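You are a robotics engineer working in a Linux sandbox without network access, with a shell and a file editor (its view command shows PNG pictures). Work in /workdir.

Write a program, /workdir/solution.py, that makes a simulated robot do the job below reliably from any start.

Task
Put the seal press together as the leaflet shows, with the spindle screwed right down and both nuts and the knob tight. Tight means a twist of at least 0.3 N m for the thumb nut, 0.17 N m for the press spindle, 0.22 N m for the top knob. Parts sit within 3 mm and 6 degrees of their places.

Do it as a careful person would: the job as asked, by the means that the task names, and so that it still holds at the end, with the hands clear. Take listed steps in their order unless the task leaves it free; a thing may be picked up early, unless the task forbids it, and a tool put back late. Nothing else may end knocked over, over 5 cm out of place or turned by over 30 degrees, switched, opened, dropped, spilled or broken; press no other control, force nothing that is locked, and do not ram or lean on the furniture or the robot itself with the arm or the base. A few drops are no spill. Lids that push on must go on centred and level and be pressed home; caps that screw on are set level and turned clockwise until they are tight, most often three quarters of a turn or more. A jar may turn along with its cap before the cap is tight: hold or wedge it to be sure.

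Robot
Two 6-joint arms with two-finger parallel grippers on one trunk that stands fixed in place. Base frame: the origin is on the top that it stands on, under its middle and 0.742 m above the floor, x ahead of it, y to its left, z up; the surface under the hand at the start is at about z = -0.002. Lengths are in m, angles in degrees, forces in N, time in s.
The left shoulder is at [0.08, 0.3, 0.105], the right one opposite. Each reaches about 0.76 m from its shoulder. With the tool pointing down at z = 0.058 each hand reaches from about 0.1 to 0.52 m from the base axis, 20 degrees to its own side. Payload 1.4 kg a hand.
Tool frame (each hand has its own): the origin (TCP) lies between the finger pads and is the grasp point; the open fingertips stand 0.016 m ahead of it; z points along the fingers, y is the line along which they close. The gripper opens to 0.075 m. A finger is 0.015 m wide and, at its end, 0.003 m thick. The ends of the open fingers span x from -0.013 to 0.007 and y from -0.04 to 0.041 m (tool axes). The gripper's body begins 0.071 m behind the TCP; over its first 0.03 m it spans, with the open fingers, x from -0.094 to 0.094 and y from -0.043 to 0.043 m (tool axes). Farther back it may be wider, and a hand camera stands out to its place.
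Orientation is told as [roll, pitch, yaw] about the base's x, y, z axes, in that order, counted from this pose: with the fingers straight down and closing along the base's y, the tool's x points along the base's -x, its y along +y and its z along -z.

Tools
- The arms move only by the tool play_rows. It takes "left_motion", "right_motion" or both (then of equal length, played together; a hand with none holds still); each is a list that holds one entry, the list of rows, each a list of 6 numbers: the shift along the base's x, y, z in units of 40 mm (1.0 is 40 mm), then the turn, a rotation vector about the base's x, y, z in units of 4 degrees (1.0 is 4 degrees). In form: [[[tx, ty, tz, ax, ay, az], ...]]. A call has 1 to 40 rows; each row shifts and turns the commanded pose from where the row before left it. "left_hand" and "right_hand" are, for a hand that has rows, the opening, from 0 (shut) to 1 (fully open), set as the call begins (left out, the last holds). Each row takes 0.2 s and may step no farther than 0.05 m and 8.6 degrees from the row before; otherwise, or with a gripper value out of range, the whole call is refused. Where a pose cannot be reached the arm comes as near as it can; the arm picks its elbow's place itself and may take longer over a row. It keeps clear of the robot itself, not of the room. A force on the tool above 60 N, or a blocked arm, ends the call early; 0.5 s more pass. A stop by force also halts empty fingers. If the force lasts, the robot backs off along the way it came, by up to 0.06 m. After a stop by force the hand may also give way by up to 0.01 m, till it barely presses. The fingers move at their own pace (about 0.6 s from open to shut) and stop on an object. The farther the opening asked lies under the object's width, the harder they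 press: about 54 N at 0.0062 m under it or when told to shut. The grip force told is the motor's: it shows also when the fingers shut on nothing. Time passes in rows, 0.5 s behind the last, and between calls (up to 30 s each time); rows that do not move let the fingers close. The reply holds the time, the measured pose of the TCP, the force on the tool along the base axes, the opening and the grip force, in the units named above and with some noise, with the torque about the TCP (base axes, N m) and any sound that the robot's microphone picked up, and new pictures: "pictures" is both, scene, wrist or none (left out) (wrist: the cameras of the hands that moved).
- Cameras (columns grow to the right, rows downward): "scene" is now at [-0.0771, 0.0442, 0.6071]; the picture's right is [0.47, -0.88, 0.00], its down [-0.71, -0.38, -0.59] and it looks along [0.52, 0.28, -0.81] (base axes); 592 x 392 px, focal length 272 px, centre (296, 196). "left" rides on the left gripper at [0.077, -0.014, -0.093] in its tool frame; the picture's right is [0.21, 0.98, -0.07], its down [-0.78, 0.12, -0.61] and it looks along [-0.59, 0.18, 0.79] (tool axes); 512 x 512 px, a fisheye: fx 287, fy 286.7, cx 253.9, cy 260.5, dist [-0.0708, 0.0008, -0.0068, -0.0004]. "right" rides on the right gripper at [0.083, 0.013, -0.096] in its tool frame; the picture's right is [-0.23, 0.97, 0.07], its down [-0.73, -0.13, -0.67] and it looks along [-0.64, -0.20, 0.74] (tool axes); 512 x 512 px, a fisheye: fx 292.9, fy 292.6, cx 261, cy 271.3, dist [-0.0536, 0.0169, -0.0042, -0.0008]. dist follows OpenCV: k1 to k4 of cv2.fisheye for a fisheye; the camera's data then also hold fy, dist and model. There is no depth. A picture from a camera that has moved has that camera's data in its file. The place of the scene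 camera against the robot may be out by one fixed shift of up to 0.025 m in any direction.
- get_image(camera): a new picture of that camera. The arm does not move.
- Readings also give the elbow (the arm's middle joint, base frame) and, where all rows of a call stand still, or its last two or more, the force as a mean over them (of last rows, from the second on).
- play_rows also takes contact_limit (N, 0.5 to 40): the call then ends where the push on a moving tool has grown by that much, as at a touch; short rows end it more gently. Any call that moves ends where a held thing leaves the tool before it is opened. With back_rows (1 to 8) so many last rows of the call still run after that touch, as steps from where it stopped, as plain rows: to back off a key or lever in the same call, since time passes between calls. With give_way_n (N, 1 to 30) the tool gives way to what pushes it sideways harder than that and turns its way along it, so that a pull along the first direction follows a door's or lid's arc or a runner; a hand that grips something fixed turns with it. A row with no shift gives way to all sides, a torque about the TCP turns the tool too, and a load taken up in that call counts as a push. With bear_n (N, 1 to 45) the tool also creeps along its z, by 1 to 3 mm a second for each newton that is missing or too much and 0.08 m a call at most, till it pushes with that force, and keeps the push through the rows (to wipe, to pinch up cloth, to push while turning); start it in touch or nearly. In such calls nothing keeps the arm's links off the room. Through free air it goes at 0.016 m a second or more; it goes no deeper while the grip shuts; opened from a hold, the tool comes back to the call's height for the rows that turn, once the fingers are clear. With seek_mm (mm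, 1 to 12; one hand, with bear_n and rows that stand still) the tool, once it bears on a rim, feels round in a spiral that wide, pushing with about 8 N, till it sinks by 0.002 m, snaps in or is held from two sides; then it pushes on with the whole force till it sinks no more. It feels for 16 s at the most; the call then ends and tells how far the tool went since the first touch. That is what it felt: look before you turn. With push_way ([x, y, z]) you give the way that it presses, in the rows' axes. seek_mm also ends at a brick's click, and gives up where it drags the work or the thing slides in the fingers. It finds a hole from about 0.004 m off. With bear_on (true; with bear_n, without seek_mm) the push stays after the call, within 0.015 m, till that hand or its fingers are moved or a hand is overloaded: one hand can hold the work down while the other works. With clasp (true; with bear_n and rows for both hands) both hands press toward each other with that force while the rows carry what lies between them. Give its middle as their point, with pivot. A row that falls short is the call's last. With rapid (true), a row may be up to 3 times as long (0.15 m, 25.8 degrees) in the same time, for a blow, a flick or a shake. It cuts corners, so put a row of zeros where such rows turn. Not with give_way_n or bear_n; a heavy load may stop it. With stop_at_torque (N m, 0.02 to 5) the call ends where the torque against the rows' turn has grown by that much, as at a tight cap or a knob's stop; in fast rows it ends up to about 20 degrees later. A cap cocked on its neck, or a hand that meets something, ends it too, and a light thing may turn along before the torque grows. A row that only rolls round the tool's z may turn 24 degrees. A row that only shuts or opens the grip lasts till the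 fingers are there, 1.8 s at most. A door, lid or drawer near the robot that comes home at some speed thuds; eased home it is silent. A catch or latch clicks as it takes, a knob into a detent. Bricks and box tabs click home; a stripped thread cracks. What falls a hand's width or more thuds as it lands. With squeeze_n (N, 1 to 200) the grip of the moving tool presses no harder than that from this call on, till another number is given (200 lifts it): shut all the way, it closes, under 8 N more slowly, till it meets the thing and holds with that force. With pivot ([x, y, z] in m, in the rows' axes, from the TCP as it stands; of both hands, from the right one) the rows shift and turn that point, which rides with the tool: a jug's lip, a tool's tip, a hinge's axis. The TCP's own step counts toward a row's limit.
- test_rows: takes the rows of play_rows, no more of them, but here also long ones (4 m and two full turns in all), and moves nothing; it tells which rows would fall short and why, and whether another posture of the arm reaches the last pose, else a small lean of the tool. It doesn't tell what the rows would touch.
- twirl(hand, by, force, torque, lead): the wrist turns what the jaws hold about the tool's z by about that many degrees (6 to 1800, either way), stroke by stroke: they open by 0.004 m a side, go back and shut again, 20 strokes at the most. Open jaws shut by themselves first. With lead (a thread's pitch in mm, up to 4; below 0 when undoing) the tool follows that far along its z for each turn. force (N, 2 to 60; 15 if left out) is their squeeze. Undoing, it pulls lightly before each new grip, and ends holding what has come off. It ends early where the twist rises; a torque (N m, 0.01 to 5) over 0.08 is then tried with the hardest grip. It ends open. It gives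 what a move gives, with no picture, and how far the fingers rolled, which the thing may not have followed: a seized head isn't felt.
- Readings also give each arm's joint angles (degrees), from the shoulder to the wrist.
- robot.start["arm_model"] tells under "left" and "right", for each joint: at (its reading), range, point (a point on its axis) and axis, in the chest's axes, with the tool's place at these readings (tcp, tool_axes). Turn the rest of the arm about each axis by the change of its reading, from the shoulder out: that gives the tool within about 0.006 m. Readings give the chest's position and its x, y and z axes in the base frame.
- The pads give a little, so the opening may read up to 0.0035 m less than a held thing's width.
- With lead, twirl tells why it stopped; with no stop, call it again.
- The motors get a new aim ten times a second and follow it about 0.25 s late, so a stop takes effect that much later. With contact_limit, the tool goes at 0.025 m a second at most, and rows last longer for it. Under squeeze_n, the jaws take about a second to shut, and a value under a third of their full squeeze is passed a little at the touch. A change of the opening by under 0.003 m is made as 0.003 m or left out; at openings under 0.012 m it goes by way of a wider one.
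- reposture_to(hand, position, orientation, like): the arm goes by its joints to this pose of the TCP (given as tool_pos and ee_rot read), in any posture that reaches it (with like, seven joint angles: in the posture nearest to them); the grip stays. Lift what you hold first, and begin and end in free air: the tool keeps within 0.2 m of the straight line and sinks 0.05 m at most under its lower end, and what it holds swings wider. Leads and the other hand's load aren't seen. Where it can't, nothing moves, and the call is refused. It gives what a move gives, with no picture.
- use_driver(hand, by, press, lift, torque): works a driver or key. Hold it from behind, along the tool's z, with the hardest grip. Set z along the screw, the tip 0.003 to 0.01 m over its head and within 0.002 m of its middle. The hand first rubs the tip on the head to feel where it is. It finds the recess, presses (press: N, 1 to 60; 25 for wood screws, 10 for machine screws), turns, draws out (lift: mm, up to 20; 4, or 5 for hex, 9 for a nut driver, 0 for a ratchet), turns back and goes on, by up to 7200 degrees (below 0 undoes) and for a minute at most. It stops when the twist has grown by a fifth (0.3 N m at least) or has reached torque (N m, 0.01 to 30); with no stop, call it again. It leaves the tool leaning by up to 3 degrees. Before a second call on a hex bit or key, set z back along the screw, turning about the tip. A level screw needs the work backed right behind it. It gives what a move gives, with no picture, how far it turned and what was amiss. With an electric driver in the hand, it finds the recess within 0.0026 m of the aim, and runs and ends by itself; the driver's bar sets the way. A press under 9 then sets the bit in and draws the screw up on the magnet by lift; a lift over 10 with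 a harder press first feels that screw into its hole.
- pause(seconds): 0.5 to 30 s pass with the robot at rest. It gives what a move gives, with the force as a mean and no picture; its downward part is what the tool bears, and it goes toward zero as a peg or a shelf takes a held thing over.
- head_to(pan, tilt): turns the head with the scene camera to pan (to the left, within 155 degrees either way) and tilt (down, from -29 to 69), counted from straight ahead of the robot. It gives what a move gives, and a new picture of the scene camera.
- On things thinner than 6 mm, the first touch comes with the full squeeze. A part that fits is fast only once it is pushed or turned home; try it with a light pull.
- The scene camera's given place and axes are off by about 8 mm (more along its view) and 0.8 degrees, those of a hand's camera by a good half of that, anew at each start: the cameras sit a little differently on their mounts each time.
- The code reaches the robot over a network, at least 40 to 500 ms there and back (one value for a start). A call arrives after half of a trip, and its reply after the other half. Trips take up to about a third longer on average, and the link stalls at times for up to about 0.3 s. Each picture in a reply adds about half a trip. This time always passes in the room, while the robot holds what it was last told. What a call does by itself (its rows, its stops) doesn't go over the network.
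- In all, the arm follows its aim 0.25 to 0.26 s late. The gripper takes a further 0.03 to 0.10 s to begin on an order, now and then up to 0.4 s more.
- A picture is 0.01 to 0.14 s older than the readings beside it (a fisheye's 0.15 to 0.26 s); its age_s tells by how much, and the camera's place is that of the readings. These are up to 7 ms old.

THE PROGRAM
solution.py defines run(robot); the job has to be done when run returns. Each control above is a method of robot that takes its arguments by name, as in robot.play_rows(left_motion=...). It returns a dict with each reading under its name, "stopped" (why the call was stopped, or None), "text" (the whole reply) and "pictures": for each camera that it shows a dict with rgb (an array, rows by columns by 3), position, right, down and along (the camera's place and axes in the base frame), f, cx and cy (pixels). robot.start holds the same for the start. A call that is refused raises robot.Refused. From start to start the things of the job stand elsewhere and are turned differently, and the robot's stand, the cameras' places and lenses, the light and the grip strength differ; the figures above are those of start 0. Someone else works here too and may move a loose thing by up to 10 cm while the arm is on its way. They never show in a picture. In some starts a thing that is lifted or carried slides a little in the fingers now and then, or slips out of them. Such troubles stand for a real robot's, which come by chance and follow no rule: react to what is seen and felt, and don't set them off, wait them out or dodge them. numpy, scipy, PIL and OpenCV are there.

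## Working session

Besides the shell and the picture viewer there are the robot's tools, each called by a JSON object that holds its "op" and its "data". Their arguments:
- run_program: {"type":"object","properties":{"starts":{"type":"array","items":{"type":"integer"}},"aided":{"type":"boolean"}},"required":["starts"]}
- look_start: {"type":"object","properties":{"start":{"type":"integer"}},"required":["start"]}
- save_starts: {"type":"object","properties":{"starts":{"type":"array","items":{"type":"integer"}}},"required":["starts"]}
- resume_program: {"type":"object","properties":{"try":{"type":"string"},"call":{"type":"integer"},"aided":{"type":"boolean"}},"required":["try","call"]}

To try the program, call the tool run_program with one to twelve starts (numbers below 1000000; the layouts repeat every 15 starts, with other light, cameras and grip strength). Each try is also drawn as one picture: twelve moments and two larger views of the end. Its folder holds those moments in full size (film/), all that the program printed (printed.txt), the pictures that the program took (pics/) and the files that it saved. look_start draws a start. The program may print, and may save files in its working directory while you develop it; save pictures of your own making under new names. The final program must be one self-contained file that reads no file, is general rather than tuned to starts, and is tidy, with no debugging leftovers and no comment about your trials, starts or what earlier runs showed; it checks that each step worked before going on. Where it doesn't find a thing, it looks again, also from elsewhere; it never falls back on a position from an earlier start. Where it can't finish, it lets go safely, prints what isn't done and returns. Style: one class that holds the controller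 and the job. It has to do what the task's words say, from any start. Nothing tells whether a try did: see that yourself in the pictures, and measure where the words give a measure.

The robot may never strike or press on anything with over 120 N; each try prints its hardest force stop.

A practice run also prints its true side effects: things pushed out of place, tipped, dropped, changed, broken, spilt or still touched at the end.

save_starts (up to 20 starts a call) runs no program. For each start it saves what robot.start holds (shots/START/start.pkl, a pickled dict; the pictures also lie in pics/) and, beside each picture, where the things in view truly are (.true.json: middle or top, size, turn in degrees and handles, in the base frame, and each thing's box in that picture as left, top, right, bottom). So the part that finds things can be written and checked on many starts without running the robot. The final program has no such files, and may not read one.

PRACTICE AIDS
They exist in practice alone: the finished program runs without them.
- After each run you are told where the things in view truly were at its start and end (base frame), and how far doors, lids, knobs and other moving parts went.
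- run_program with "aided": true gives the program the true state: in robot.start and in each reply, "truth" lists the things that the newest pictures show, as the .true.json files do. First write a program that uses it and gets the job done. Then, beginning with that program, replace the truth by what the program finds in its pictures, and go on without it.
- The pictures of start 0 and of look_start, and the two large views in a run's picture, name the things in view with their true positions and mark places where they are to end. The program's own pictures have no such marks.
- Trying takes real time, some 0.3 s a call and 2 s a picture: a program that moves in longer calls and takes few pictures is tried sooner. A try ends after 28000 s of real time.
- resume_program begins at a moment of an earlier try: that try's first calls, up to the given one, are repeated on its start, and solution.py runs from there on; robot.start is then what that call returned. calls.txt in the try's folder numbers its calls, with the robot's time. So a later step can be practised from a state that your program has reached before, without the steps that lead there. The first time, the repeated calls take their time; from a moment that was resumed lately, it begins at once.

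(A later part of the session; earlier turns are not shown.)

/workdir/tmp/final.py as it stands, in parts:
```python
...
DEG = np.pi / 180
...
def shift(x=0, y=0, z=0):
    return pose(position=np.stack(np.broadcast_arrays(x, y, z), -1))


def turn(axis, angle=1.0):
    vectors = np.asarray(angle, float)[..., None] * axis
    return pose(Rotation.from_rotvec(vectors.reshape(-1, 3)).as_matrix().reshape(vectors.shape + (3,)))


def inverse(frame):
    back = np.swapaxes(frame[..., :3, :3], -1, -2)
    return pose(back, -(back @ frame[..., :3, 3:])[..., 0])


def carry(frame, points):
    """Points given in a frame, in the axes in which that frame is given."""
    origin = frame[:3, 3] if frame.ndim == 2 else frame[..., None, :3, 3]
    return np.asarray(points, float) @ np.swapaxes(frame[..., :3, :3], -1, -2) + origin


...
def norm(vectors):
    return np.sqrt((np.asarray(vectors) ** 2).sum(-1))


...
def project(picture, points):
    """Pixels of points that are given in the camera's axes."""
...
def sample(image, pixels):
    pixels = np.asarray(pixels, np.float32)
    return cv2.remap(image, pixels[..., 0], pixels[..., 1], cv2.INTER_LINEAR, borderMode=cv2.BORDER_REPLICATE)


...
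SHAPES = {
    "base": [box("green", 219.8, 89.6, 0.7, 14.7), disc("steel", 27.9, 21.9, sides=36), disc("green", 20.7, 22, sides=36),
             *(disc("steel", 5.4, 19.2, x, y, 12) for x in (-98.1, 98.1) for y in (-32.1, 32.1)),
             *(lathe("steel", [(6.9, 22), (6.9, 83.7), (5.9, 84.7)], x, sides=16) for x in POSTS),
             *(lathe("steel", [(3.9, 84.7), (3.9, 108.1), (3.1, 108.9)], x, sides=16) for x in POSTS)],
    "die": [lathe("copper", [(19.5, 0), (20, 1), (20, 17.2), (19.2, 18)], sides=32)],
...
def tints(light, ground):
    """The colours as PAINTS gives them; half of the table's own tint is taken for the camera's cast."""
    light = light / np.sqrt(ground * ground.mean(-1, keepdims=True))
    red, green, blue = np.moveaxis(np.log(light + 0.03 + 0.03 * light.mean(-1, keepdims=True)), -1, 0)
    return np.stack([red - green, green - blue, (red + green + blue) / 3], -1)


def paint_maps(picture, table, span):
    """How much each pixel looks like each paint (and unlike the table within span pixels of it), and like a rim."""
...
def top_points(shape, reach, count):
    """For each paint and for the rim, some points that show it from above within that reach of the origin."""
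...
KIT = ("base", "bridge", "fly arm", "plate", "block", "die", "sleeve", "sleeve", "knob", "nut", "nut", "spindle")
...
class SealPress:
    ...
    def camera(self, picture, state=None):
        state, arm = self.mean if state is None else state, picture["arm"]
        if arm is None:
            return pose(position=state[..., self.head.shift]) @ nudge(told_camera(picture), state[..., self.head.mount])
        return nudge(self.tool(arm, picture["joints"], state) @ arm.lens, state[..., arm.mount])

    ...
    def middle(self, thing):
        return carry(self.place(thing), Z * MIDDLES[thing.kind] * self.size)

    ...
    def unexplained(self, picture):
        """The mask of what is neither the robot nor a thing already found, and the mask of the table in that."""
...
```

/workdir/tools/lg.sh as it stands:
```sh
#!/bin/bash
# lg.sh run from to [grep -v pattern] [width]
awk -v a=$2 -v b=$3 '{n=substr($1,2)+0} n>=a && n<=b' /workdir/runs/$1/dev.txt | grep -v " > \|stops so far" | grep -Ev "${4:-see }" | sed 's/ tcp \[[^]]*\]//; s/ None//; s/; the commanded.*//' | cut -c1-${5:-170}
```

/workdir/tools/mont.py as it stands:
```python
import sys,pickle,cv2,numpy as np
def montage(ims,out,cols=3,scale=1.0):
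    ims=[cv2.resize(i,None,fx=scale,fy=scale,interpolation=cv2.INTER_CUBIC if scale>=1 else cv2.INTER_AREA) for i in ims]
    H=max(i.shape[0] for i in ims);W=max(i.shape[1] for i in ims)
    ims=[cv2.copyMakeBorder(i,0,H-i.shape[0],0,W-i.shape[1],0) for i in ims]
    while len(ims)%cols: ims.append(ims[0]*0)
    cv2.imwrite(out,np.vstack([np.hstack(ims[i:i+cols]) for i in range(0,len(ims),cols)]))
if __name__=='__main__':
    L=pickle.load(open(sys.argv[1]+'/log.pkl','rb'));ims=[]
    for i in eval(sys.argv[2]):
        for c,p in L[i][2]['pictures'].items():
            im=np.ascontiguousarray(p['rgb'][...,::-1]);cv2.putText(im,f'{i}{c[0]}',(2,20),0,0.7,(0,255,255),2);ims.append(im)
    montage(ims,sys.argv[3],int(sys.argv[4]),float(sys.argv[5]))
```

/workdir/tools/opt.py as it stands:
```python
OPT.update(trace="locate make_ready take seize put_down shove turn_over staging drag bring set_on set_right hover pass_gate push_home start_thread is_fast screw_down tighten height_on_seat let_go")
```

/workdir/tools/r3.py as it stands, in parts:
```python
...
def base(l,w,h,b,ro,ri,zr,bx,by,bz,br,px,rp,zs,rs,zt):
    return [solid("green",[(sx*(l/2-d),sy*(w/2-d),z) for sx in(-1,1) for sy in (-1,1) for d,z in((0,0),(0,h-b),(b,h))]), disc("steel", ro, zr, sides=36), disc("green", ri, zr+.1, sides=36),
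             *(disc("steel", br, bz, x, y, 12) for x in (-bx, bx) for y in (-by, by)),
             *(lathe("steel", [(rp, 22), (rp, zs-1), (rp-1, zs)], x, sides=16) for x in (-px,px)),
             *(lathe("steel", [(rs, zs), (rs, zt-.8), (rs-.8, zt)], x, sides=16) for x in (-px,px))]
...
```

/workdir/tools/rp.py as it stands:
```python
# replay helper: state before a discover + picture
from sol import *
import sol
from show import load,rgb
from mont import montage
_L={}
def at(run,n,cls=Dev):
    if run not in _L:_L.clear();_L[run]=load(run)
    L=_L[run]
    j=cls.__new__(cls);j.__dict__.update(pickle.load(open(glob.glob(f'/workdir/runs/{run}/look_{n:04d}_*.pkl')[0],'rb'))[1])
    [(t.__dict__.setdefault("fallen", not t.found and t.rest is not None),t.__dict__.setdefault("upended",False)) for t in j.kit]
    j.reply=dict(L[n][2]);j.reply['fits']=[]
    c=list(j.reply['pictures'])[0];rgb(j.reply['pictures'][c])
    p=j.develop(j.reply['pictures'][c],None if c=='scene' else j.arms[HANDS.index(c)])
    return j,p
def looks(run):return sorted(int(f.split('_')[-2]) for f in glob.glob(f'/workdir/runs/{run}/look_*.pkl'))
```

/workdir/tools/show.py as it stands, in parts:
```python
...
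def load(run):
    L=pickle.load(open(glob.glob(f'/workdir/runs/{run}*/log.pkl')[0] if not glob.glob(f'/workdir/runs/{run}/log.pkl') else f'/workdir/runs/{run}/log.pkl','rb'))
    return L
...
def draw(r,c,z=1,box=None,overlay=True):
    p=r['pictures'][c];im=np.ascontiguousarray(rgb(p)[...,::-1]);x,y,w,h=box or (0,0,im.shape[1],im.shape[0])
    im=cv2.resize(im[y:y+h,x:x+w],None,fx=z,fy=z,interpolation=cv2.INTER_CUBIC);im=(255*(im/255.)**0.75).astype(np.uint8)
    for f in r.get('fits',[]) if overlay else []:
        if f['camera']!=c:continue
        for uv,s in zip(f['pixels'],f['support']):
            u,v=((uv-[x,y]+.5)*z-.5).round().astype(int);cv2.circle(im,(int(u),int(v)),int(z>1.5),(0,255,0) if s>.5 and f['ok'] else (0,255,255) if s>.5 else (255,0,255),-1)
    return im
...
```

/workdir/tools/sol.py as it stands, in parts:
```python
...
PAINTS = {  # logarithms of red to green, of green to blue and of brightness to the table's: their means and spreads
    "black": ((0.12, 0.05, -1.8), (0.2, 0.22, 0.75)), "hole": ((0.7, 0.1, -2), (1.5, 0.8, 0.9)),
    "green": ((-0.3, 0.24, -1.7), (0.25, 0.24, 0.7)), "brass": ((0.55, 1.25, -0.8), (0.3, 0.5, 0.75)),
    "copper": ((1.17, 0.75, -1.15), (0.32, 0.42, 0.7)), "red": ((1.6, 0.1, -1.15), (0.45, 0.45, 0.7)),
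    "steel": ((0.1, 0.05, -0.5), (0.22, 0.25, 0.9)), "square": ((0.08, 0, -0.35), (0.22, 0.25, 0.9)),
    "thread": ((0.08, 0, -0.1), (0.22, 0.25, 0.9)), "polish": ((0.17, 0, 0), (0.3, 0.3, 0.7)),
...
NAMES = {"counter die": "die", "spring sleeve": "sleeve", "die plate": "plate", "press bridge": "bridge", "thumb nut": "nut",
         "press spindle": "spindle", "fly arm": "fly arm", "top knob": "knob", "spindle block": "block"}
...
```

```bash
cd /workdir && grep -n "TROUBLE\|MARK\|STOPPED" runs/036_start1105/dev.txt | cut -c1-170 | head -24; echo; grep -n "TROUBLE\|MARK\|STOPPED" runs/036_start81/dev.txt | cut -c1-230; cat tools/sl.sh tools/vl.sh
```

```text
99:[15 37s] === MARK die cpu 16 wall 84
170:[115 158s] === MARK sleeve cpu 23 wall 218
222:[160 215s] === MARK sleeve cpu 30 wall 287
287:[249 312s] === MARK plate cpu 38 wall 395
357:[379 455s] === MARK bridge cpu 46 wall 561
402:[415 503s] === MARK nut cpu 52 wall 631
459:[476 643s]  STOPPED play_rows stopped in row 14 (left hand): the torque grew by the amount asked; the commanded pose is now the measured one
467:[488 656s] === MARK nut cpu 58 wall 809
528:[554 803s]  STOPPED play_rows stopped in row 18 (left hand): the torque grew by the amount asked; the commanded pose is now the measured one
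536:[575 823s] === MARK spindle cpu 65 wall 1011
600:[658 1008s]  STOPPED play_rows stopped in row 17 (left hand): the torque grew by the amount asked; the commanded pose is now the measured one
608:[667 1019s] === MARK flyarm cpu 73 wall 1257
715:[719 1094s] === MARK knob cpu 82 wall 1342
759:[731 1117s] !!! TROUBLE the left arm met something @ fit>make_ready>take>seize>reach_for>close_in>glide
760:[737 1123s] === MARK recovered cpu 88 wall 1369
800:[793 1187s] !!! TROUBLE the left arm met something @ fit>make_ready>take>seize>reach_for>close_in>glide
801:[799 1192s] === MARK recovered cpu 94 wall 1422
845:[853 1254s] !!! TROUBLE the left arm met something @ fit>make_ready>take>seize>reach_for>close_in>glide
846:[859 1260s] === MARK recovered cpu 100 wall 1480
887:[913 1321s] !!! TROUBLE the left arm met something @ fit>make_ready>take>seize>reach_for>close_in>glide
888:[919 1327s] === MARK recovered cpu 105 wall 1532
929:[980 1396s] !!! TROUBLE the left arm met something @ fit>make_ready>take>seize>reach_for>close_in>glide
930:[986 1402s] === MARK recovered cpu 111 wall 1590
970:[1049 1473s] !!! TROUBLE the left arm met something @ fit>make_ready>take>seize>reach_for>close_in>glide

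118:[18 58s] === MARK die cpu 23 wall 112
167:[58 125s] === MARK sleeve cpu 27 wall 180
224:[108 204s] === MARK sleeve cpu 34 wall 272
281:[200 353s] === MARK plate cpu 44 wall 448
335:[245 440s] === MARK bridge cpu 50 wall 547
385:[281 509s] === MARK nut cpu 57 wall 624
454:[347 684s]  STOPPED play_rows stopped in row 15 (left hand): the torque grew by the amount asked; the commanded pose is now the measured one
462:[361 704s] === MARK nut cpu 67 wall 837
521:[425 884s]  STOPPED play_rows stopped in row 12 (left hand): the torque grew by the amount asked; the commanded pose is now the measured one
529:[437 900s] === MARK spindle cpu 73 wall 1049
551:[451 930s]  STOPPED play_rows stopped in row 6 (left hand): the held thing left the tool; the commanded pose is now the measured one
552:[451 930s] !!! TROUBLE the left arm stopped in row 6 (left hand): the held thing left the tool; the commanded pose is now the measured one @ fit>bring>travel>glide
553:[457 938s] === MARK recovered cpu 77 wall 1082
810:[715 1383s]    STOPPED play_rows stopped in row 5 (left hand): the force on the tool passed its limit at 60 N (the readings are from after the stop); the commanded pose is now the measured one
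811:[715 1383s] !!! TROUBLE the left arm stopped in row 5 (left hand): the force on the tool passed its limit at 60 N (the readings are from after the stop); the commanded pose is now the measured one @ fit>set_on>push_home>hover>
818:[728 1409s] === MARK recovered cpu 114 wall 1705
880:[803 1612s]  STOPPED play_rows stopped in row 20 (left hand): the torque grew by the amount asked; the commanded pose is now the measured one
888:[813 1627s] === MARK flyarm cpu 122 wall 1953
1001:[863 1716s] === MARK knob cpu 130 wall 2046
1072:[936 1912s]  STOPPED play_rows stopped in row 19 (left hand): the torque grew by the amount asked; the commanded pose is now the measured one
1080:[948 1931s] === MARK end cpu 138 wall 2308
#!/bin/bash
# short log: sl.sh run from to [extra exclude] [width]
./lg.sh $1 $2 $3 "see |fingers|hover|gate|off \[|table \[|< locate|seize|let_go|< make_ready${4:+|$4}" 260 | sed 's/ w [0-9.]* F \[[^]]*\] M \[[^]]*\]//; s/ chi [0-9]*//; s/ col [0-9.]* len [0-9]*//; s/ cpu .*//' | tr -s ' ' | cut -c1-${5:-135}
#!/bin/bash
# log with sightings: vl.sh run from to "kinds regex" [width]
./lg.sh $1 $2 $3 "see cand|not found|MARK" 280 | awk -v k="see ($4)" '!/ see / || $0~k' | sed 's/ w [0-9.]* F/ F/; s/ M \[[^]]*\]//; s/ sh [0-9.]* len/ L/; s/ d 0\.[0-9]*//; s/ true.*//' | tr -s ' ' | cut -c1-${5:-140}
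```

```bash
cd /workdir/tools && cat show.py | head -40; python3 show.py 036_start85 "[3,558,560,564]" 1 - 2 0
```

```text
# show.py run "[ids]" [zoom=1] [crop x,y,w,h or -] [cols] [overlay=1]
import sys,pickle,cv2,numpy as np,glob
from mont import montage
def load(run):
    L=pickle.load(open(glob.glob(f'/workdir/runs/{run}*/log.pkl')[0] if not glob.glob(f'/workdir/runs/{run}/log.pkl') else f'/workdir/runs/{run}/log.pkl','rb'))
    return L
def rgb(p):
    if 'rgb' not in p:p['rgb']=cv2.imdecode(p['png'],1) if 'png' in p else cv2.imread(p['file'])[...,::-1].copy()
    return p['rgb']
def draw(r,c,z=1,box=None,overlay=True):
    p=r['pictures'][c];im=np.ascontiguousarray(rgb(p)[...,::-1]);x,y,w,h=box or (0,0,im.shape[1],im.shape[0])
    im=cv2.resize(im[y:y+h,x:x+w],None,fx=z,fy=z,interpolation=cv2.INTER_CUBIC);im=(255*(im/255.)**0.75).astype(np.uint8)
    for f in r.get('fits',[]) if overlay else []:
        if f['camera']!=c:continue
        for uv,s in zip(f['pixels'],f['support']):
            u,v=((uv-[x,y]+.5)*z-.5).round().astype(int);cv2.circle(im,(int(u),int(v)),int(z>1.5),(0,255,0) if s>.5 and f['ok'] else (0,255,255) if s>.5 else (255,0,255),-1)
    return im
if __name__=='__main__':
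    a=sys.argv+[None]*6;L=load(a[1]);ims=[]
    for i in eval(a[2]):
        for c in L[i][2]['pictures']:
            im=draw(L[i][2],c,float(a[3] or 1),eval(a[4]) if a[4] and a[4]!='-' else None,a[6]!='0');cv2.putText(im,f'{i}{c[0]}',(2,20),0,0.7,(0,255,255),2);ims.append(im)
    montage(ims,'/workdir/tmp/a.png',int(a[5] or 3))
```

View /workdir/tmp/a.png

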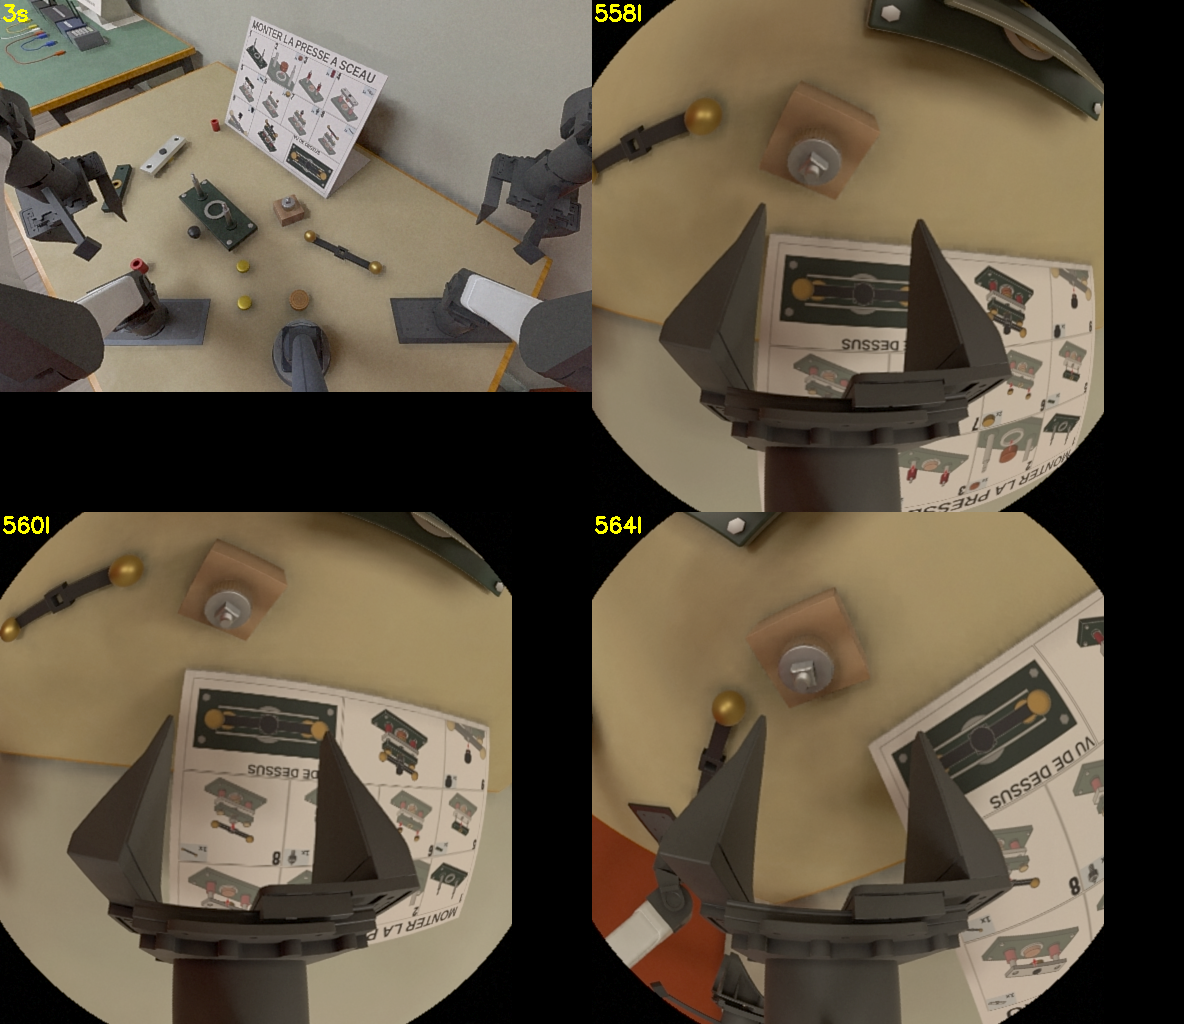

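```bash
cd /workdir/tools && cat ln.py; ls; cat dt.py | head -40; cat sp.py | head -50
```

```text
from rp import *
run=sys.argv[1];kind=sys.argv[2]
class T(Dev):
    def say(self,*a):pass
    def judge(self,kind,picture,*a):
        m,place,fit=SealPress.judge(self,kind,picture,*a)
        if fit is not None and hasattr(fit,'colours'):
            P=self.camera(picture)@rescaled(fit.frame,self.size)
            self.c.append((m,fit.score,fit.colours.min(),fit.shown,fit.length.sum(),place,P))
        return m,place,fit
f=lambda P:f"{(P[:3,3]/MM).round()} tilt {np.arccos(P[2,2].clip(-1,1))/DEG:.0f} slope {np.arcsin(P[2,0])/DEG:.0f} roll {np.arcsin(P[2,1])/DEG:.0f}"
for n in looks(run):
    if not int(sys.argv[3])<=n<=int(sys.argv[4]):continue
    j,p=at(run,n,T);t=next(t for t in j.kit if t.kind==kind and not t.found);j.c=[];t0=time.time()
    SealPress.discover(j,p,[t])
    print(n,p['arm'] and p['arm'].hand,'found',t.found,t.found and f(j.place(t)),t.found and j.truth_of(t),f'{time.time()-t0:.1f}s')
    for c in sorted(j.c,key=lambda c:(-c[0],-c[1]))[:3]:print('     m%.1f sc%.2f col%.2f sh%.2f L%.0f'%c[:5],f(c[5]),'->',f(c[6]))
arr.py
c1.py
c2.py
c3.py
c4.py
c5.py
cal1.py
cal2.py
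cl.py
d1.py
d2.py
d3.py
d4.py
da.py
db.py
dc.py
dev.py
dr.py
drops.py
dt.py
e1.py
e2.py
ed.py
ex.py
f1.py
f2.py
f3.py
f4.py
f5.py
f6.py
f7.py
f8.py
fb.py
fm.py
g1.py
gates.py
h1.py
h2.py
h3.py
h4.py
h5.py
h6.py
h7.py
h8.py
j1.py
k1.py
l1.py
l2.py
lay.py
lg.sh
lib.py
ln.py
ln2.py
m1.py
mc.py
mc.sh
mcd.py
mce.py
mcf.py
mock.py
mont.py
off.py
opt.py
opt_base.py
opt_exp.py
opt_inspect.py
r2.py
r3.py
rf.py
rp.py
s1.py
s2.py
s3.py
sa.py
sb.py
sc.py
seatmc.py
shapes.py
show.py
sl.sh
sol.py
sp.py
sq.py
sq2.py
st.py
t1.py
t2.py
t3.py
tab.py
v1.py
v2.py
vis.py
vl.sh
zoom.py
# detection regression: dt.py out part nparts runs...   (all candidates of each loose thing in view)
from rp import *
import rp
out,part,parts=sys.argv[1],int(sys.argv[2]),int(sys.argv[3])
class T(Dev):
    def say(self,*a):pass
    def judge(self,kind,picture,*a):
        m,place,fit=SealPress.judge(self,kind,picture,*a)
        if fit is not None and hasattr(fit,'colours'):
            P=self.camera(picture)@rescaled(fit.frame,self.size)
            self.c.append(dict(m=m,face=round(np.arccos(place[2,2].clip(-1,1))/DEG),P=P,score=fit.score,col=fit.colours,shown=fit.shown,len=fit.length.sum(),d=norm(fit.frame[:3,3]),sup=fit.support.sum()))
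        return m,place,fit
R=[]
runs=[r.split('/')[-1] for g in sys.argv[4:] for r in sorted(glob.glob('/workdir/runs/'+g))]
for run in runs[part::parts]:
    seen=set()
    for n in looks(run):
        try:j,p=at(run,n,T)
        except IndexError:continue
        if not p['arm'] or not j.reply.get('truth') or p['arm'].lessons<3:continue
        for i,t in enumerate(j.kit):
            if t.fitted or i==0 or t.kind not in os.environ.get('KINDS','nut knob sleeve spindle'):continue
            j,p=at(run,n,T);t=j.kit[i]
            if t.rest is None:continue
            TT=[x for x in j.reply['truth'] if NAMES.get(x['name'])==t.kind and norm(j.middle(t)-x['centre'])<(0.02 if t.found else .14) and x['centre'][2]<.06]
            if not TT:continue
            x=TT[0];c=np.array(x['centre']);q=carry(inverse(j.camera(p)),c)
            key=(i,*(q*50).round())
            if norm(q)>.3 or key in seen:continue
            seen.add(key)
            u,v=project(p,q).astype(int)
            if not(0<=u<512 and 0<=v<512 and p['free'][v,u]):continue
            t.found=False;j.c=[];SealPress.discover(j,p,[t])
            R.append(dict(run=run,n=n,kind=t.kind,truth=x,c=j.c,uv=(u,v),k=j.size,d=norm(q)))
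pickle.dump(R,open(f'/workdir/tmp/{out}{part}.pkl','wb'))
from da import *
rows=[]
for r in R:
    top=max(p.corners[:,2].max() for p in SHAPES[r['kind']])*r['k']
    ok=[c for c in r['c'] if c['col'].min()>.22]
    g=[c['score'] for c in ok if right(r,c)];near=[c['score'] for c in ok if not right(r,c) and norm((carry(c['P'],[0,0,top/2])-r['truth']['centre'])[:2])<.04]
    far=[c['score'] for c in ok if norm((carry(c['P'],[0,0,top/2])-r['truth']['centre'])[:2])>=.04]
    rows.append((max(g+[0]),max(near+[0]),max(far+[0]),r['run'][9:],r['n'],r['truth']['tilt'],r['d']))
A=np.array([r[:3] for r in rows]);print(len(A));print(np.percentile(A,[0,5,10,25,50,75,90,100],axis=0).T)
for r in sorted(rows)[:14]:print('%.2f %.2f %.2f %s %d %d %.2f'%r)
```

```bash
cd /workdir/tools && cat rp.py; cat > tw.py <<'EOF'
# tints of each paint in hand pictures, by truth: tw.py out part parts globs
from rp import *
out,part,parts=sys.argv[1],int(sys.argv[2]),int(sys.argv[3])
runs=[r.split('/')[-1] for g in sys.argv[4:] for r in sorted(glob.glob('/workdir/runs/'+g))]
R=[]
for run in runs[part::parts]:
    cnt={}
    for n in looks(run):
        try:j,p=at(run,n,Dev)
        except Exception:continue
        if not j.reply.get('truth') or (p['arm'] and p['arm'].lessons<3) or not j.base.found:continue
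        if not p['arm'] and not (j.worker and j.worker.lessons>=3):continue
        eye=j.camera(p);todo=[]
        for x in j.reply['truth']:
            kind=NAMES.get(x['name'])
            if not kind or x['tilt']>3 or x['centre'][2]>.04:continue
            cam=p['arm'].hand if p['arm'] else 'scene'
            if cnt.get((kind,cam),0)>=2:continue
            top=max(q.corners[:,2].max() for q in SHAPES[kind])*j.size
            P=shift(*x['centre'])@turn(Z,x['yaw']*DEG)@shift(z=-top/2)
            if p['arm'] and norm(P[:3,3]-eye[:3,3])>.3:continue
            todo.append((kind,cam,P))
        if not todo:continue
        free,table=j.unexplained(p)
        if table.sum()<2000:continue
        span=0.08*p['f']/eye[2,3]
        filled=np.where(table[...,None],p['rgb'],np.median(p['rgb'][table>0],0).astype(np.uint8))
        ground=(cv2.medianBlur(filled,2*min(int(span),120)+1)/np.float32(160))**2.2+1e-3
        tint=tints(p['light'],ground);tg=tints(ground,ground)
        for kind,cam,P in todo:
            for paint,pts in top_points(SHAPES[kind],.2,200).items():
                if paint=='rim':continue
                if kind=='block':pts=pts[(np.abs(pts[:,:2]).max(1)<.026)&(norm(pts[:,:2])>.022)]
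                uv=project(p,carry(inverse(eye)@P,pts*j.size));ok=sample(p['free'],uv[None])[0]>0
                if ok.mean()<.8:continue
                cnt[kind,cam]=cnt.get((kind,cam),0)+1/2
                R.append((run,n,cam,kind,paint,np.median(sample(tint,uv[None])[0][ok],0),np.median(sample(tg,uv[None])[0][ok],0)))
pickle.dump(R,open(f'/workdir/tmp/{out}{part}.pkl','wb'))
EOF
export OMP_NUM_THREADS=1 OPENBLAS_NUM_THREADS=1; (timeout 550 python3 tw.py tw 0 2 '027*' '028*' '035*' '036*' & timeout 550 python3 tw.py tw 1 2 '027*' '028*' '035*' '036*'; wait) 2>&1 | tail -5
```

```text
# replay helper: state before a discover + picture
from sol import *
import sol
from show import load,rgb
from mont import montage
_L={}
def at(run,n,cls=Dev):
    if run not in _L:_L.clear();_L[run]=load(run)
    L=_L[run]
    j=cls.__new__(cls);j.__dict__.update(pickle.load(open(glob.glob(f'/workdir/runs/{run}/look_{n:04d}_*.pkl')[0],'rb'))[1])
    [(t.__dict__.setdefault("fallen", not t.found and t.rest is not None),t.__dict__.setdefault("upended",False)) for t in j.kit]
    j.reply=dict(L[n][2]);j.reply['fits']=[]
    c=list(j.reply['pictures'])[0];rgb(j.reply['pictures'][c])
    p=j.develop(j.reply['pictures'][c],None if c=='scene' else j.arms[HANDS.index(c)])
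    return j,p
def looks(run):return sorted(int(f.split('_')[-2]) for f in glob.glob(f'/workdir/runs/{run}/look_*.pkl'))
```

```bash
cd /workdir/tools && cat > tx.py <<'EOF'
from sol import *
R=sum((pickle.load(open(f'/workdir/tmp/tw{i}.pkl','rb')) for i in (0,1)),[])
for kind,paint in sorted({(r[3],r[4]) for r in R}):
    A=[r for r in R if r[3]==kind and r[4]==paint and r[2]!='scene']
    if not A:continue
    T=np.array([r[5] for r in A]);m,s=np.array(PAINTS[paint]);q=np.exp(-norm((T-m)/s)**2/6)
    plain=np.exp(-norm((T-np.array([r[6] for r in A]))/[.25,.3,.6])**2)
    w=np.argsort(q*(1-.9*plain))[:3]
    print(f"{kind:8}{paint:7}n{len(A):4} mean",T.mean(0),'sd',T.std(0),'q pct',np.percentile(q*(1-.9*plain),[0,2,10,50]),[A[i][0][9:] for i in w])
print()
for r in sorted([r for r in R if r[3]=='block'],key=lambda r:-r[5][0])[:8]+sorted([r for r in R if r[3]=='block'],key=lambda r:r[5][0])[:4]:print(*r[:3],r[5],r[6])
EOF
python3 tx.py
```

```text
block   wood   n 126 mean [ 0.61  0.84 -0.55] sd [0.14 0.24 0.37] q pct [0.43 0.55 0.65 0.86] ['84', '1052', '1052']
bridge  brass  n  69 mean [ 0.37  1.15 -1.17] sd [0.14 0.38 0.7 ] q pct [0.19 0.21 0.38 0.81] ['58', '73', '1040']
bridge  green  n  65 mean [-0.27  0.21 -1.75] sd [0.1  0.13 0.27] q pct [0.52 0.73 0.81 0.92] ['74', '70', '1044']
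bridge  hole   n  63 mean [ 0.06  0.24 -2.29] sd [0.09 0.12 0.49] q pct [0.67 0.72 0.8  0.92] ['1105', '1105', '1105']
die     copper n 158 mean [ 0.69  0.53 -1.37] sd [0.53 0.4  0.57] q pct [0.02 0.02 0.05 0.55] ['80', '70', '65']
fly arm black  n  96 mean [ 0.08  0.02 -2.23] sd [0.07 0.09 0.25] q pct [0.67 0.74 0.8  0.88] ['82', '68', '77']
fly arm brass  n  82 mean [ 0.53  1.42 -1.  ] sd [0.12 0.3  0.32] q pct [0.58 0.62 0.7  0.89] ['1052', '60', '1052']
knob    black  n 133 mean [ 0.1   0.05 -2.27] sd [0.1  0.2  0.41] q pct [0.   0.57 0.72 0.85] ['88', '54', '1013']
nut     brass  n 170 mean [ 0.59  1.6  -1.06] sd [0.18 0.36 0.37] q pct [0.27 0.44 0.53 0.79] ['63', '61', '63']
plate   black  n  58 mean [ 0.03 -0.03 -1.83] sd [0.09 0.11 0.43] q pct [0.37 0.39 0.67 0.89] ['60', '60', '75']
plate   hole   n  51 mean [ 0.12  0.12 -0.81] sd [0.1  0.13 0.81] q pct [0.1  0.13 0.21 0.81] ['56', '83', '1026']
plate   polish n  55 mean [ 0.04 -0.    0.31] sd [0.1  0.14 0.38] q pct [0.15 0.23 0.37 0.66] ['72', '1057', '56']
sleeve  hole   n  96 mean [ 1.6  -0.03 -2.59] sd [0.49 0.21 0.47] q pct [0.67 0.7  0.73 0.82] ['1063', '1013', '1105']
sleeve  red    n  94 mean [ 2.03  0.02 -1.41] sd [0.3  0.41 0.34] q pct [0.23 0.27 0.41 0.69] ['86', '1013', '65']
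spindle square n  34 mean [ 0.07 -0.1  -0.42] sd [0.09 0.17 0.44] q pct [0.58 0.63 0.66 0.79] ['75', '1013', '70']
spindle steel  n  33 mean [ 0.14 -0.06 -0.57] sd [0.11 0.15 0.36] q pct [0.52 0.52 0.59 0.81] ['70', '70', '1013']

036_start84 63 left [ 1.    0.86 -0.71] [0.21 0.26 0.02]
035_start1052 446 right [ 0.9   1.   -0.92] [ 0.35  0.51 -0.06]
035_start1052 423 right [ 0.89  1.02 -1.04] [ 0.36  0.53 -0.06]
028_start67 360 right [ 0.89  1.08 -0.47] [0.29 0.14 0.02]
028_start67 15 right [ 0.87  1.02 -0.84] [0.29 0.14 0.02]
036_start84 465 left [ 0.87  0.83 -0.68] [0.19 0.26 0.02]
036_start84 448 left [ 0.87  0.84 -0.72] [0.2  0.26 0.02]
036_start84 114 left [ 0.87  0.77 -0.54] [0.21 0.26 0.02]
035_start66 120 left [ 0.25  0.79 -0.54] [0.12 0.18 0.04]
035_start66 403 left [ 0.28  0.81 -0.59] [0.11 0.17 0.04]
035_start66 401 scene [ 0.3   0.89 -0.76] [0.11 0.19 0.04]
035_start66 253 left [ 0.3   0.77 -1.06] [0.1  0.17 0.05]
```

```bash
cd /workdir/tools && cat > ty.py <<'EOF'
from rp import *
R=sum((pickle.load(open(f'/workdir/tmp/tw{i}.pkl','rb')) for i in (0,1)),[])
for r in R:
    if r[3]=='block' and r[0]=='036_start85':print(*r[:3],r[5],r[6])
ims=[]
for n in (558,564):
    j,p=at('036_start85',n);free,table=j.unexplained(p);eye=j.camera(p)
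    maps=paint_maps(p,table,0.08*p['f']/eye[2,3])
    b=j.kit[KIT.index('block')];print(b.found,b.rest is not None and j.middle(b))
    ims+=[cv2.cvtColor((x*255).astype(np.uint8),cv2.COLOR_GRAY2BGR) for x in (table,maps['wood'],maps['rim'])]
montage(ims,'/workdir/tmp/a.png',3)
EOF
python3 ty.py
```

```text
036_start85 558 left [ 0.54  0.53 -0.7 ] [ 0.25  0.48 -0.03]
036_start85 560 left [ 0.54  0.5  -0.58] [ 0.22  0.49 -0.02]
036_start85 562 scene [ 0.4   0.25 -0.45] [0.13 0.28 0.03]
036_start85 564 left [ 0.52  0.5  -0.56] [ 0.25  0.48 -0.02]
036_start85 574 left [ 0.52  0.49 -0.46] [ 0.24  0.49 -0.02]
036_start85 576 scene [ 0.41  0.26 -0.52] [0.13 0.27 0.03]
036_start85 586 scene [ 0.41  0.25 -0.44] [0.13 0.28 0.03]
036_start85 600 scene [ 0.4   0.25 -0.44] [0.13 0.28 0.03]
False [0.01 0.46 0.02]
False [0.01 0.46 0.02]
```

```bash
cd /workdir/tools && sed -n 715,760p ../runs/036_start1105/dev.txt | grep -v "see cand" | cut -c1-200 | tail -28; python3 - <<'EOF'
from show import *
L=load('036_start1105')
for i in range(719,740):
    n,k,r=L[i];print(i,n,len(k.get('left_motion',[[]])[0]),list(r['pictures']),r['left_tool_pos'],r['left_ee_rot'],r['left_force'],r['left_ft_torque'],r['left_grip_width'])
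EOF
```

```text
[721 1097s]   see bridge OK sc 0.76 sh 0.80 len 197 d 0.25 chi 0 [0.2 0.1 0.1 0.1 0. 0.1] err [-2.3 -0.9 0.5] true [0.317 0.21 0.091] yaw -135.0 tilt 0
[721 1097s]   see fly arm OK sc 0.92 sh 1.00 len 322 d 0.23 chi 2 [0.3 0.5 0. 0.1 -0. -0.1] err [-2.8 -0.1 1.2] true [0.317 0.21 0.136] yaw 156.0 tilt 0
[721 1097s]   see plate OK sc 0.88 sh 1.00 len 334 d 0.28 chi 0 [-0. 0.2 -0.1 0. 0.1 -0.] err [-2.6 -0.5 -0.2] true [0.317 0.21 0.055] yaw -135.0 tilt 0
[721 1097s]   see die no sc 0.95 sh 1.00 len 19 d 0.29 chi -1 [0. 0.2 0.1 0.2 -0.1 -0.] err [-2.2 -0.7 0.3] true [0.317 0.21 0.023] yaw -121.0 tilt 8
[721 1097s]   see sleeve OK sc 0.95 sh 1.00 len 58 d 0.27 chi 0 [-0.2 0.1 0.1 0. -0. 0.2] err [-2.5 -0.6 0.6] true [0.273 0.167 0.035] yaw -136.0 tilt 0
[721 1097s]   see nut OK sc 0.91 sh 1.00 len 67 d 0.28 chi 0 [-0. 0. -0.2 -0.1 -0.3 0.2] err [-1.9 -0.6 -0.7] true [0.361 0.254 0.106] yaw 67.0 tilt 0
[721 1097s]   see nut no sc 0.99 sh 0.43 len 39 d 0.22 chi -1 [-0. -0. 0.1 0.1 0. -0.1] err [-2.3 -0.9 -0.5] true [0.273 0.167 0.106] yaw -94.0 tilt 0
[721 1097s]   see spindle OK sc 0.74 sh 1.00 len 64 d 0.26 chi 1 [-0.5 -0.1 0.1 0. -0.1 -0.] err [-1.9 -0.7 1.2] true [0.317 0.21 0.106] yaw 66.0 tilt 0
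[721 1097s]   FOUND knob True face 0 sc 0.89 col 0.73 len 98 chi 0 [252. 253. 15.] err [-3.3 0.6 1.1] true [0.255 0.252 0.01] yaw 85.0 tilt 0
[721 1097s]  < locate None w 75.0 F [1.2 -1.4 1.7] M [0.0 0.07 -0.02] tcp [206.4 264.7 143.2] [0.255 0.252 0.01] yaw 85.0 tilt 0
[721 1097s]  > staging knob 0
[721 1097s]  < staging (left,[-1.8 5.3 25.1],[364.8 384.4 -3.]) w 75.0 F [1.2 -1.4 1.7] M [0.0 0.07 -0.02] tcp [206.4 264.7 143.2] [0.255 0.252 0.01] yaw 85.0 tilt 0
[723 1103s]  see base OK sc 0.93 sh 1.00 len 571 d 0.31 chi 2 [0.9 -0.8 0.2 -0.1 0.1 0.1]
[723 1103s]  see bridge OK sc 0.79 sh 0.81 len 196 d 0.26 chi 0 [0.3 -0.1 -0.1 0.1 0. 0.] err [-2.3 -0.8 0.6] true [0.317 0.21 0.091] yaw -135.0 tilt 0
[723 1103s]  see fly arm OK sc 0.88 sh 1.00 len 320 d 0.24 chi 1 [0.6 0.2 0.1 -0.2 0. -0.] err [-2.8 -0.1 1.1] true [0.317 0.21 0.136] yaw 156.0 tilt 0
[723 1103s]  see plate OK sc 0.88 sh 1.00 len 330 d 0.28 chi 0 [-0.1 0.4 -0.1 0.2 0.1 -0.1] err [-2.6 -0.4 -0.1] true [0.317 0.21 0.055] yaw -135.0 tilt 0
[723 1103s]  see die no sc 0.99 sh 1.00 len 19 d 0.30 chi -1 [0.1 0.1 -0. -0.1 0. 0.] err [-2.2 -0.7 0.3] true [0.317 0.21 0.023] yaw -121.0 tilt 8
[723 1103s]  see sleeve OK sc 0.94 sh 1.00 len 58 d 0.27 chi 0 [-0.2 0.1 0.1 0.1 0. -0.] err [-2.5 -0.6 0.6] true [0.273 0.167 0.035] yaw -136.0 tilt 0
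[723 1103s]  see knob OK sc 0.84 sh 1.00 len 110 d 0.26 chi 0 [-0.2 -0.1 -0.1 -0.1 0.5 -0.8] err [-3.4 0.6 1.1] true [0.255 0.252 0.01] yaw 85.0 tilt 0
[723 1103s]  see nut OK sc 0.90 sh 1.00 len 67 d 0.28 chi 0 [0. 0.1 -0.1 -0.3 -0.2 0.2] err [-1.9 -0.6 -0.7] true [0.361 0.254 0.106] yaw 67.0 tilt 0
[723 1103s]  see nut no sc 0.98 sh 0.36 len 32 d 0.23 chi -1 [0.1 -0. 0. 0.1 -0.1 -0.] err [-2.3 -0.9 -0.5] true [0.273 0.167 0.106] yaw -94.0 tilt 0
[723 1103s]  see spindle OK sc 0.82 sh 1.00 len 65 d 0.26 chi 2 [-0.4 -0. 1.1 0. 0.1 -0.] err [-2. -0.7 1.4] true [0.317 0.21 0.106] yaw 66.0 tilt 0
[723 1103s]  > take left knob [-1.8 5.3 25.1]
[723 1103s]   > seize left knob [-1.8 5.3 25.1]
[726 1112s]    see knob OK sc 0.89 sh 1.00 len 159 d 0.18 chi 2 [-1.2 0.2 -3.7 -0.3 0.3 -0.2] err [-3.9 1.3 0.5] true [0.255 0.252 0.01] yaw 85.0 tilt 0
[728 1114s]    see knob OK sc 0.92 sh 1.00 len 170 d 0.17 chi 2 [-0.2 -0.9 -2.7 -0.3 0.6 0.2] err [-3.6 0.9 -0.1] true [0.255 0.252 0.01] yaw 85.0 tilt 0
[731 1117s] !!! TROUBLE the left arm met something @ fit>make_ready>take>seize>reach_for>close_in>glide
[737 1123s] === MARK recovered cpu 88 wall 1369
719 play_rows 1 ['left'] [0.3198, 0.2087, 0.1849] [2.9, -17.0, -23.6] [1.8, -1.2, 0.9] [0.03, 0.05, -0.07] 0.075
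720 play_rows 5 [] [0.2098, 0.2642, 0.1459] [2.8, -17.6, -17.7] [1.0, -1.7, 1.4] [0.01, 0.03, -0.03] 0.075
721 play_rows 1 ['left'] [0.211, 0.2636, 0.146] [2.8, -18.0, -17.5] [1.2, -1.4, 1.7] [0.0, 0.07, -0.02] 0.075
722 play_rows 1 [] [0.2082, 0.2611, 0.1466] [1.9, -17.3, -17.7] [-1.1, 0.1, -2.7] [0.02, -0.08, 0.0] 0.075
723 play_rows 1 ['left'] [0.2073, 0.2614, 0.1463] [1.7, -17.0, -17.6] [-2.3, 0.7, -2.2] [0.03, -0.04, 0.03] 0.075
724 play_rows 24 [] [0.236, 0.274, 0.0459] [-4.4, 43.2, 100.6] [-0.9, 1.3, 0.9] [0.01, 0.05, -0.08] 0.043
725 play_rows 4 [] [0.2384, 0.2731, 0.0439] [-5.4, 43.1, 99.4] [-0.4, 0.6, 1.8] [0.04, 0.06, -0.06] 0.043
726 play_rows 1 ['left'] [0.2386, 0.2731, 0.044] [-5.4, 43.1, 99.4] [-0.3, -0.1, 2.0] [0.05, 0.09, -0.06] 0.043
727 play_rows 5 [] [0.2385, 0.267, 0.0353] [-4.6, 43.1, 100.0] [0.9, 3.0, -1.1] [0.03, 0.05, -0.07] 0.043
728 play_rows 1 ['left'] [0.2389, 0.2673, 0.0351] [-4.8, 43.1, 100.0] [0.4, 1.3, 0.9] [0.04, 0.07, -0.04] 0.043
729 play_rows 2 [] [0.2396, 0.2633, 0.0288] [-4.7, 43.1, 100.0] [-0.5, 1.0, 2.4] [0.04, 0.09, -0.04] 0.043
730 play_rows 2 [] [0.2404, 0.2581, 0.0207] [-4.5, 43.4, 100.2] [-6.1, 5.7, 18.6] [2.29, 0.01, 0.72] 0.0426
731 play_rows 2 [] [0.2421, 0.2673, 0.0355] [-6.2, 43.6, 99.6] [0.8, -0.7, -2.4] [-0.01, -0.01, 0.0] 0.043
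732 play_rows 1 [] [0.2401, 0.2666, 0.0359] [-5.6, 43.6, 99.7] [0.7, -0.8, -1.6] [0.0, -0.06, 0.05] 0.055
733 play_rows 2 [] [0.2405, 0.2674, 0.0417] [-5.6, 43.5, 99.8] [0.9, -0.7, -1.6] [-0.01, -0.03, 0.02] 0.055
734 play_rows 2 [] [0.2396, 0.2664, 0.0523] [-5.9, 43.4, 99.6] [-0.6, 0.5, -2.5] [-0.03, -0.05, 0.05] 0.055
735 play_rows 2 [] [0.2395, 0.2661, 0.0637] [-5.8, 43.3, 99.5] [0.3, 0.4, -2.3] [-0.04, -0.07, 0.05] 0.055
736 play_rows 2 [] [0.2386, 0.2663, 0.0738] [-5.4, 43.3, 99.8] [1.5, 0.4, -1.7] [-0.01, -0.01, 0.06] 0.055
737 play_rows 1 [] [0.2382, 0.2661, 0.0761] [-5.3, 43.3, 99.8] [0.5, -0.1, -1.7] [0.02, -0.02, 0.01] 0.055
738 play_rows 2 [] [0.2491, 0.2741, 0.0836] [-7.2, 42.5, 98.5] [0.2, -2.4, -1.8] [-0.02, -0.07, 0.04] 0.075
739 play_rows 2 [] [0.2631, 0.285, 0.0967] [-10.9, 40.9, 95.8] [-1.2, -4.4, 0.7] [-0.04, 0.01, 0.04] 0.075
```

```bash
cd /workdir/tools && ls ../runs/036_start1105/film; cat cl.py; python3 cl.py 036_start1105 721 724 732; python3 - <<'EOF'
import cv2,glob
from mont import montage
from show import *
L=load('036_start1105')
F=sorted(glob.glob('/workdir/runs/036_start1105/film/*.png'))
ims=[cv2.resize(cv2.imread(f),(512,384)) for f in F[6:11]]+[cv2.resize(draw(L[728][2],'left'),(384,384))]
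montage(ims,'/workdir/tmp/a.png',3)
EOF
```

```text
00_0s.png
01_58s.png
02_127s.png
03_198s.png
04_303s.png
05_465s.png
06_718s.png
07_894s.png
08_1109s.png
09_1368s.png
10_1865s.png
11_2081s.png
# cl.py run look a b : model clearance per call
from rp import *
run=sys.argv[1];n,a,b=map(int,sys.argv[2:5])
j,p=at(run,n);L=load(run);arm=p['arm']
for i in range(a,b):
    r=L[i][2];J=solve_joints(shift(*-arm.foot)@told_tool(r,arm.hand));w=r[arm.hand+'_grip_width']
    P,R=j.body(arm,[J],w);best=[]
    for t in j.things:
        for q in j.solids([t]):
            d=(P[0]@q.planes[:,:3].T+q.planes[:,3]).max(1)-R;k=d.argmin();best.append((d[k],t.kind,q.paint,k))
    T=j.tool(arm,J)
    print(i,'F',r[arm.hand+'_force'],'M',r[arm.hand+'_ft_torque'],'tcp',(carry(inverse(j.place(j.base)),T[:3,3])/MM).round(),*[f"{k} {d/MM:.1f} {(carry(inverse(T),P[0,m])/MM).round()}" for d,k,_,m in sorted(best)[:3]])
print((inverse(j.place(j.base))@T).round(2),T[:3,:3].round(2))
724 F [-0.9, 1.3, 0.9] M [0.01, 0.05, -0.08] tcp [-5. 96. 55.] knob 20.8 [ -4. -23.  13.] fly arm 24.7 [ 85. -21. -94.] fly arm 30.2 [ 85. -21. -94.]
725 F [-0.4, 0.6, 1.8] M [0.04, 0.06, -0.06] tcp [-4. 94. 53.] knob 19.6 [ -4. -23.  13.] fly arm 23.0 [ 85. -21. -94.] fly arm 28.2 [ 85. -21. -94.]
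726 F [-0.3, -0.1, 2.0] M [0.05, 0.09, -0.06] tcp [-4. 94. 53.] knob 19.6 [-4. 23. 13.] fly arm 23.1 [ 85. -21. -94.] fly arm 28.4 [ 85. -21. -94.]
727 F [0.9, 3.0, -1.1] M [0.03, 0.05, -0.07] tcp [-8. 90. 44.] knob 10.8 [ -4. -23.  13.] fly arm 16.0 [ 85. -21. -94.] fly arm 18.8 [ 85. -21. -94.]
728 F [0.4, 1.3, 0.9] M [0.04, 0.07, -0.04] tcp [-8. 90. 44.] knob 11.2 [ -4. -23.  13.] fly arm 16.2 [ 85. -21. -94.] fly arm 18.8 [ 85. -21. -94.]
729 F [-0.5, 1.0, 2.4] M [0.04, 0.09, -0.04] tcp [-10.  87.  38.] knob 6.2 [ -4. -23.  13.] fly arm 13.0 [ 85. -21. -94.] knob 13.6 [ -4. -23.  13.]
730 F [-6.1, 5.7, 18.6] M [2.29, 0.01, 0.72] tcp [-13.  83.  29.] knob 3.9 [ -4. -23.  13.] fly arm 8.3 [ 85. -21. -94.] knob 8.4 [ -4. -23.  13.]
731 F [0.8, -0.7, -2.4] M [-0.01, -0.01, 0.0] tcp [-5. 88. 44.] knob 11.1 [-4. 23. 13.] fly arm 17.4 [ 85. -21. -94.] knob 20.0 [-4. 23. 13.]
[[-0.33 -0.89 -0.32 -0.01]
 [-0.62  0.46 -0.64  0.09]
 [ 0.71 -0.01 -0.7   0.04]
 [ 0.    0.    0.    1.  ]] [[ 0.2  -0.96  0.22]
 [-0.67 -0.29 -0.68]
 [ 0.71 -0.01 -0.7 ]]
```

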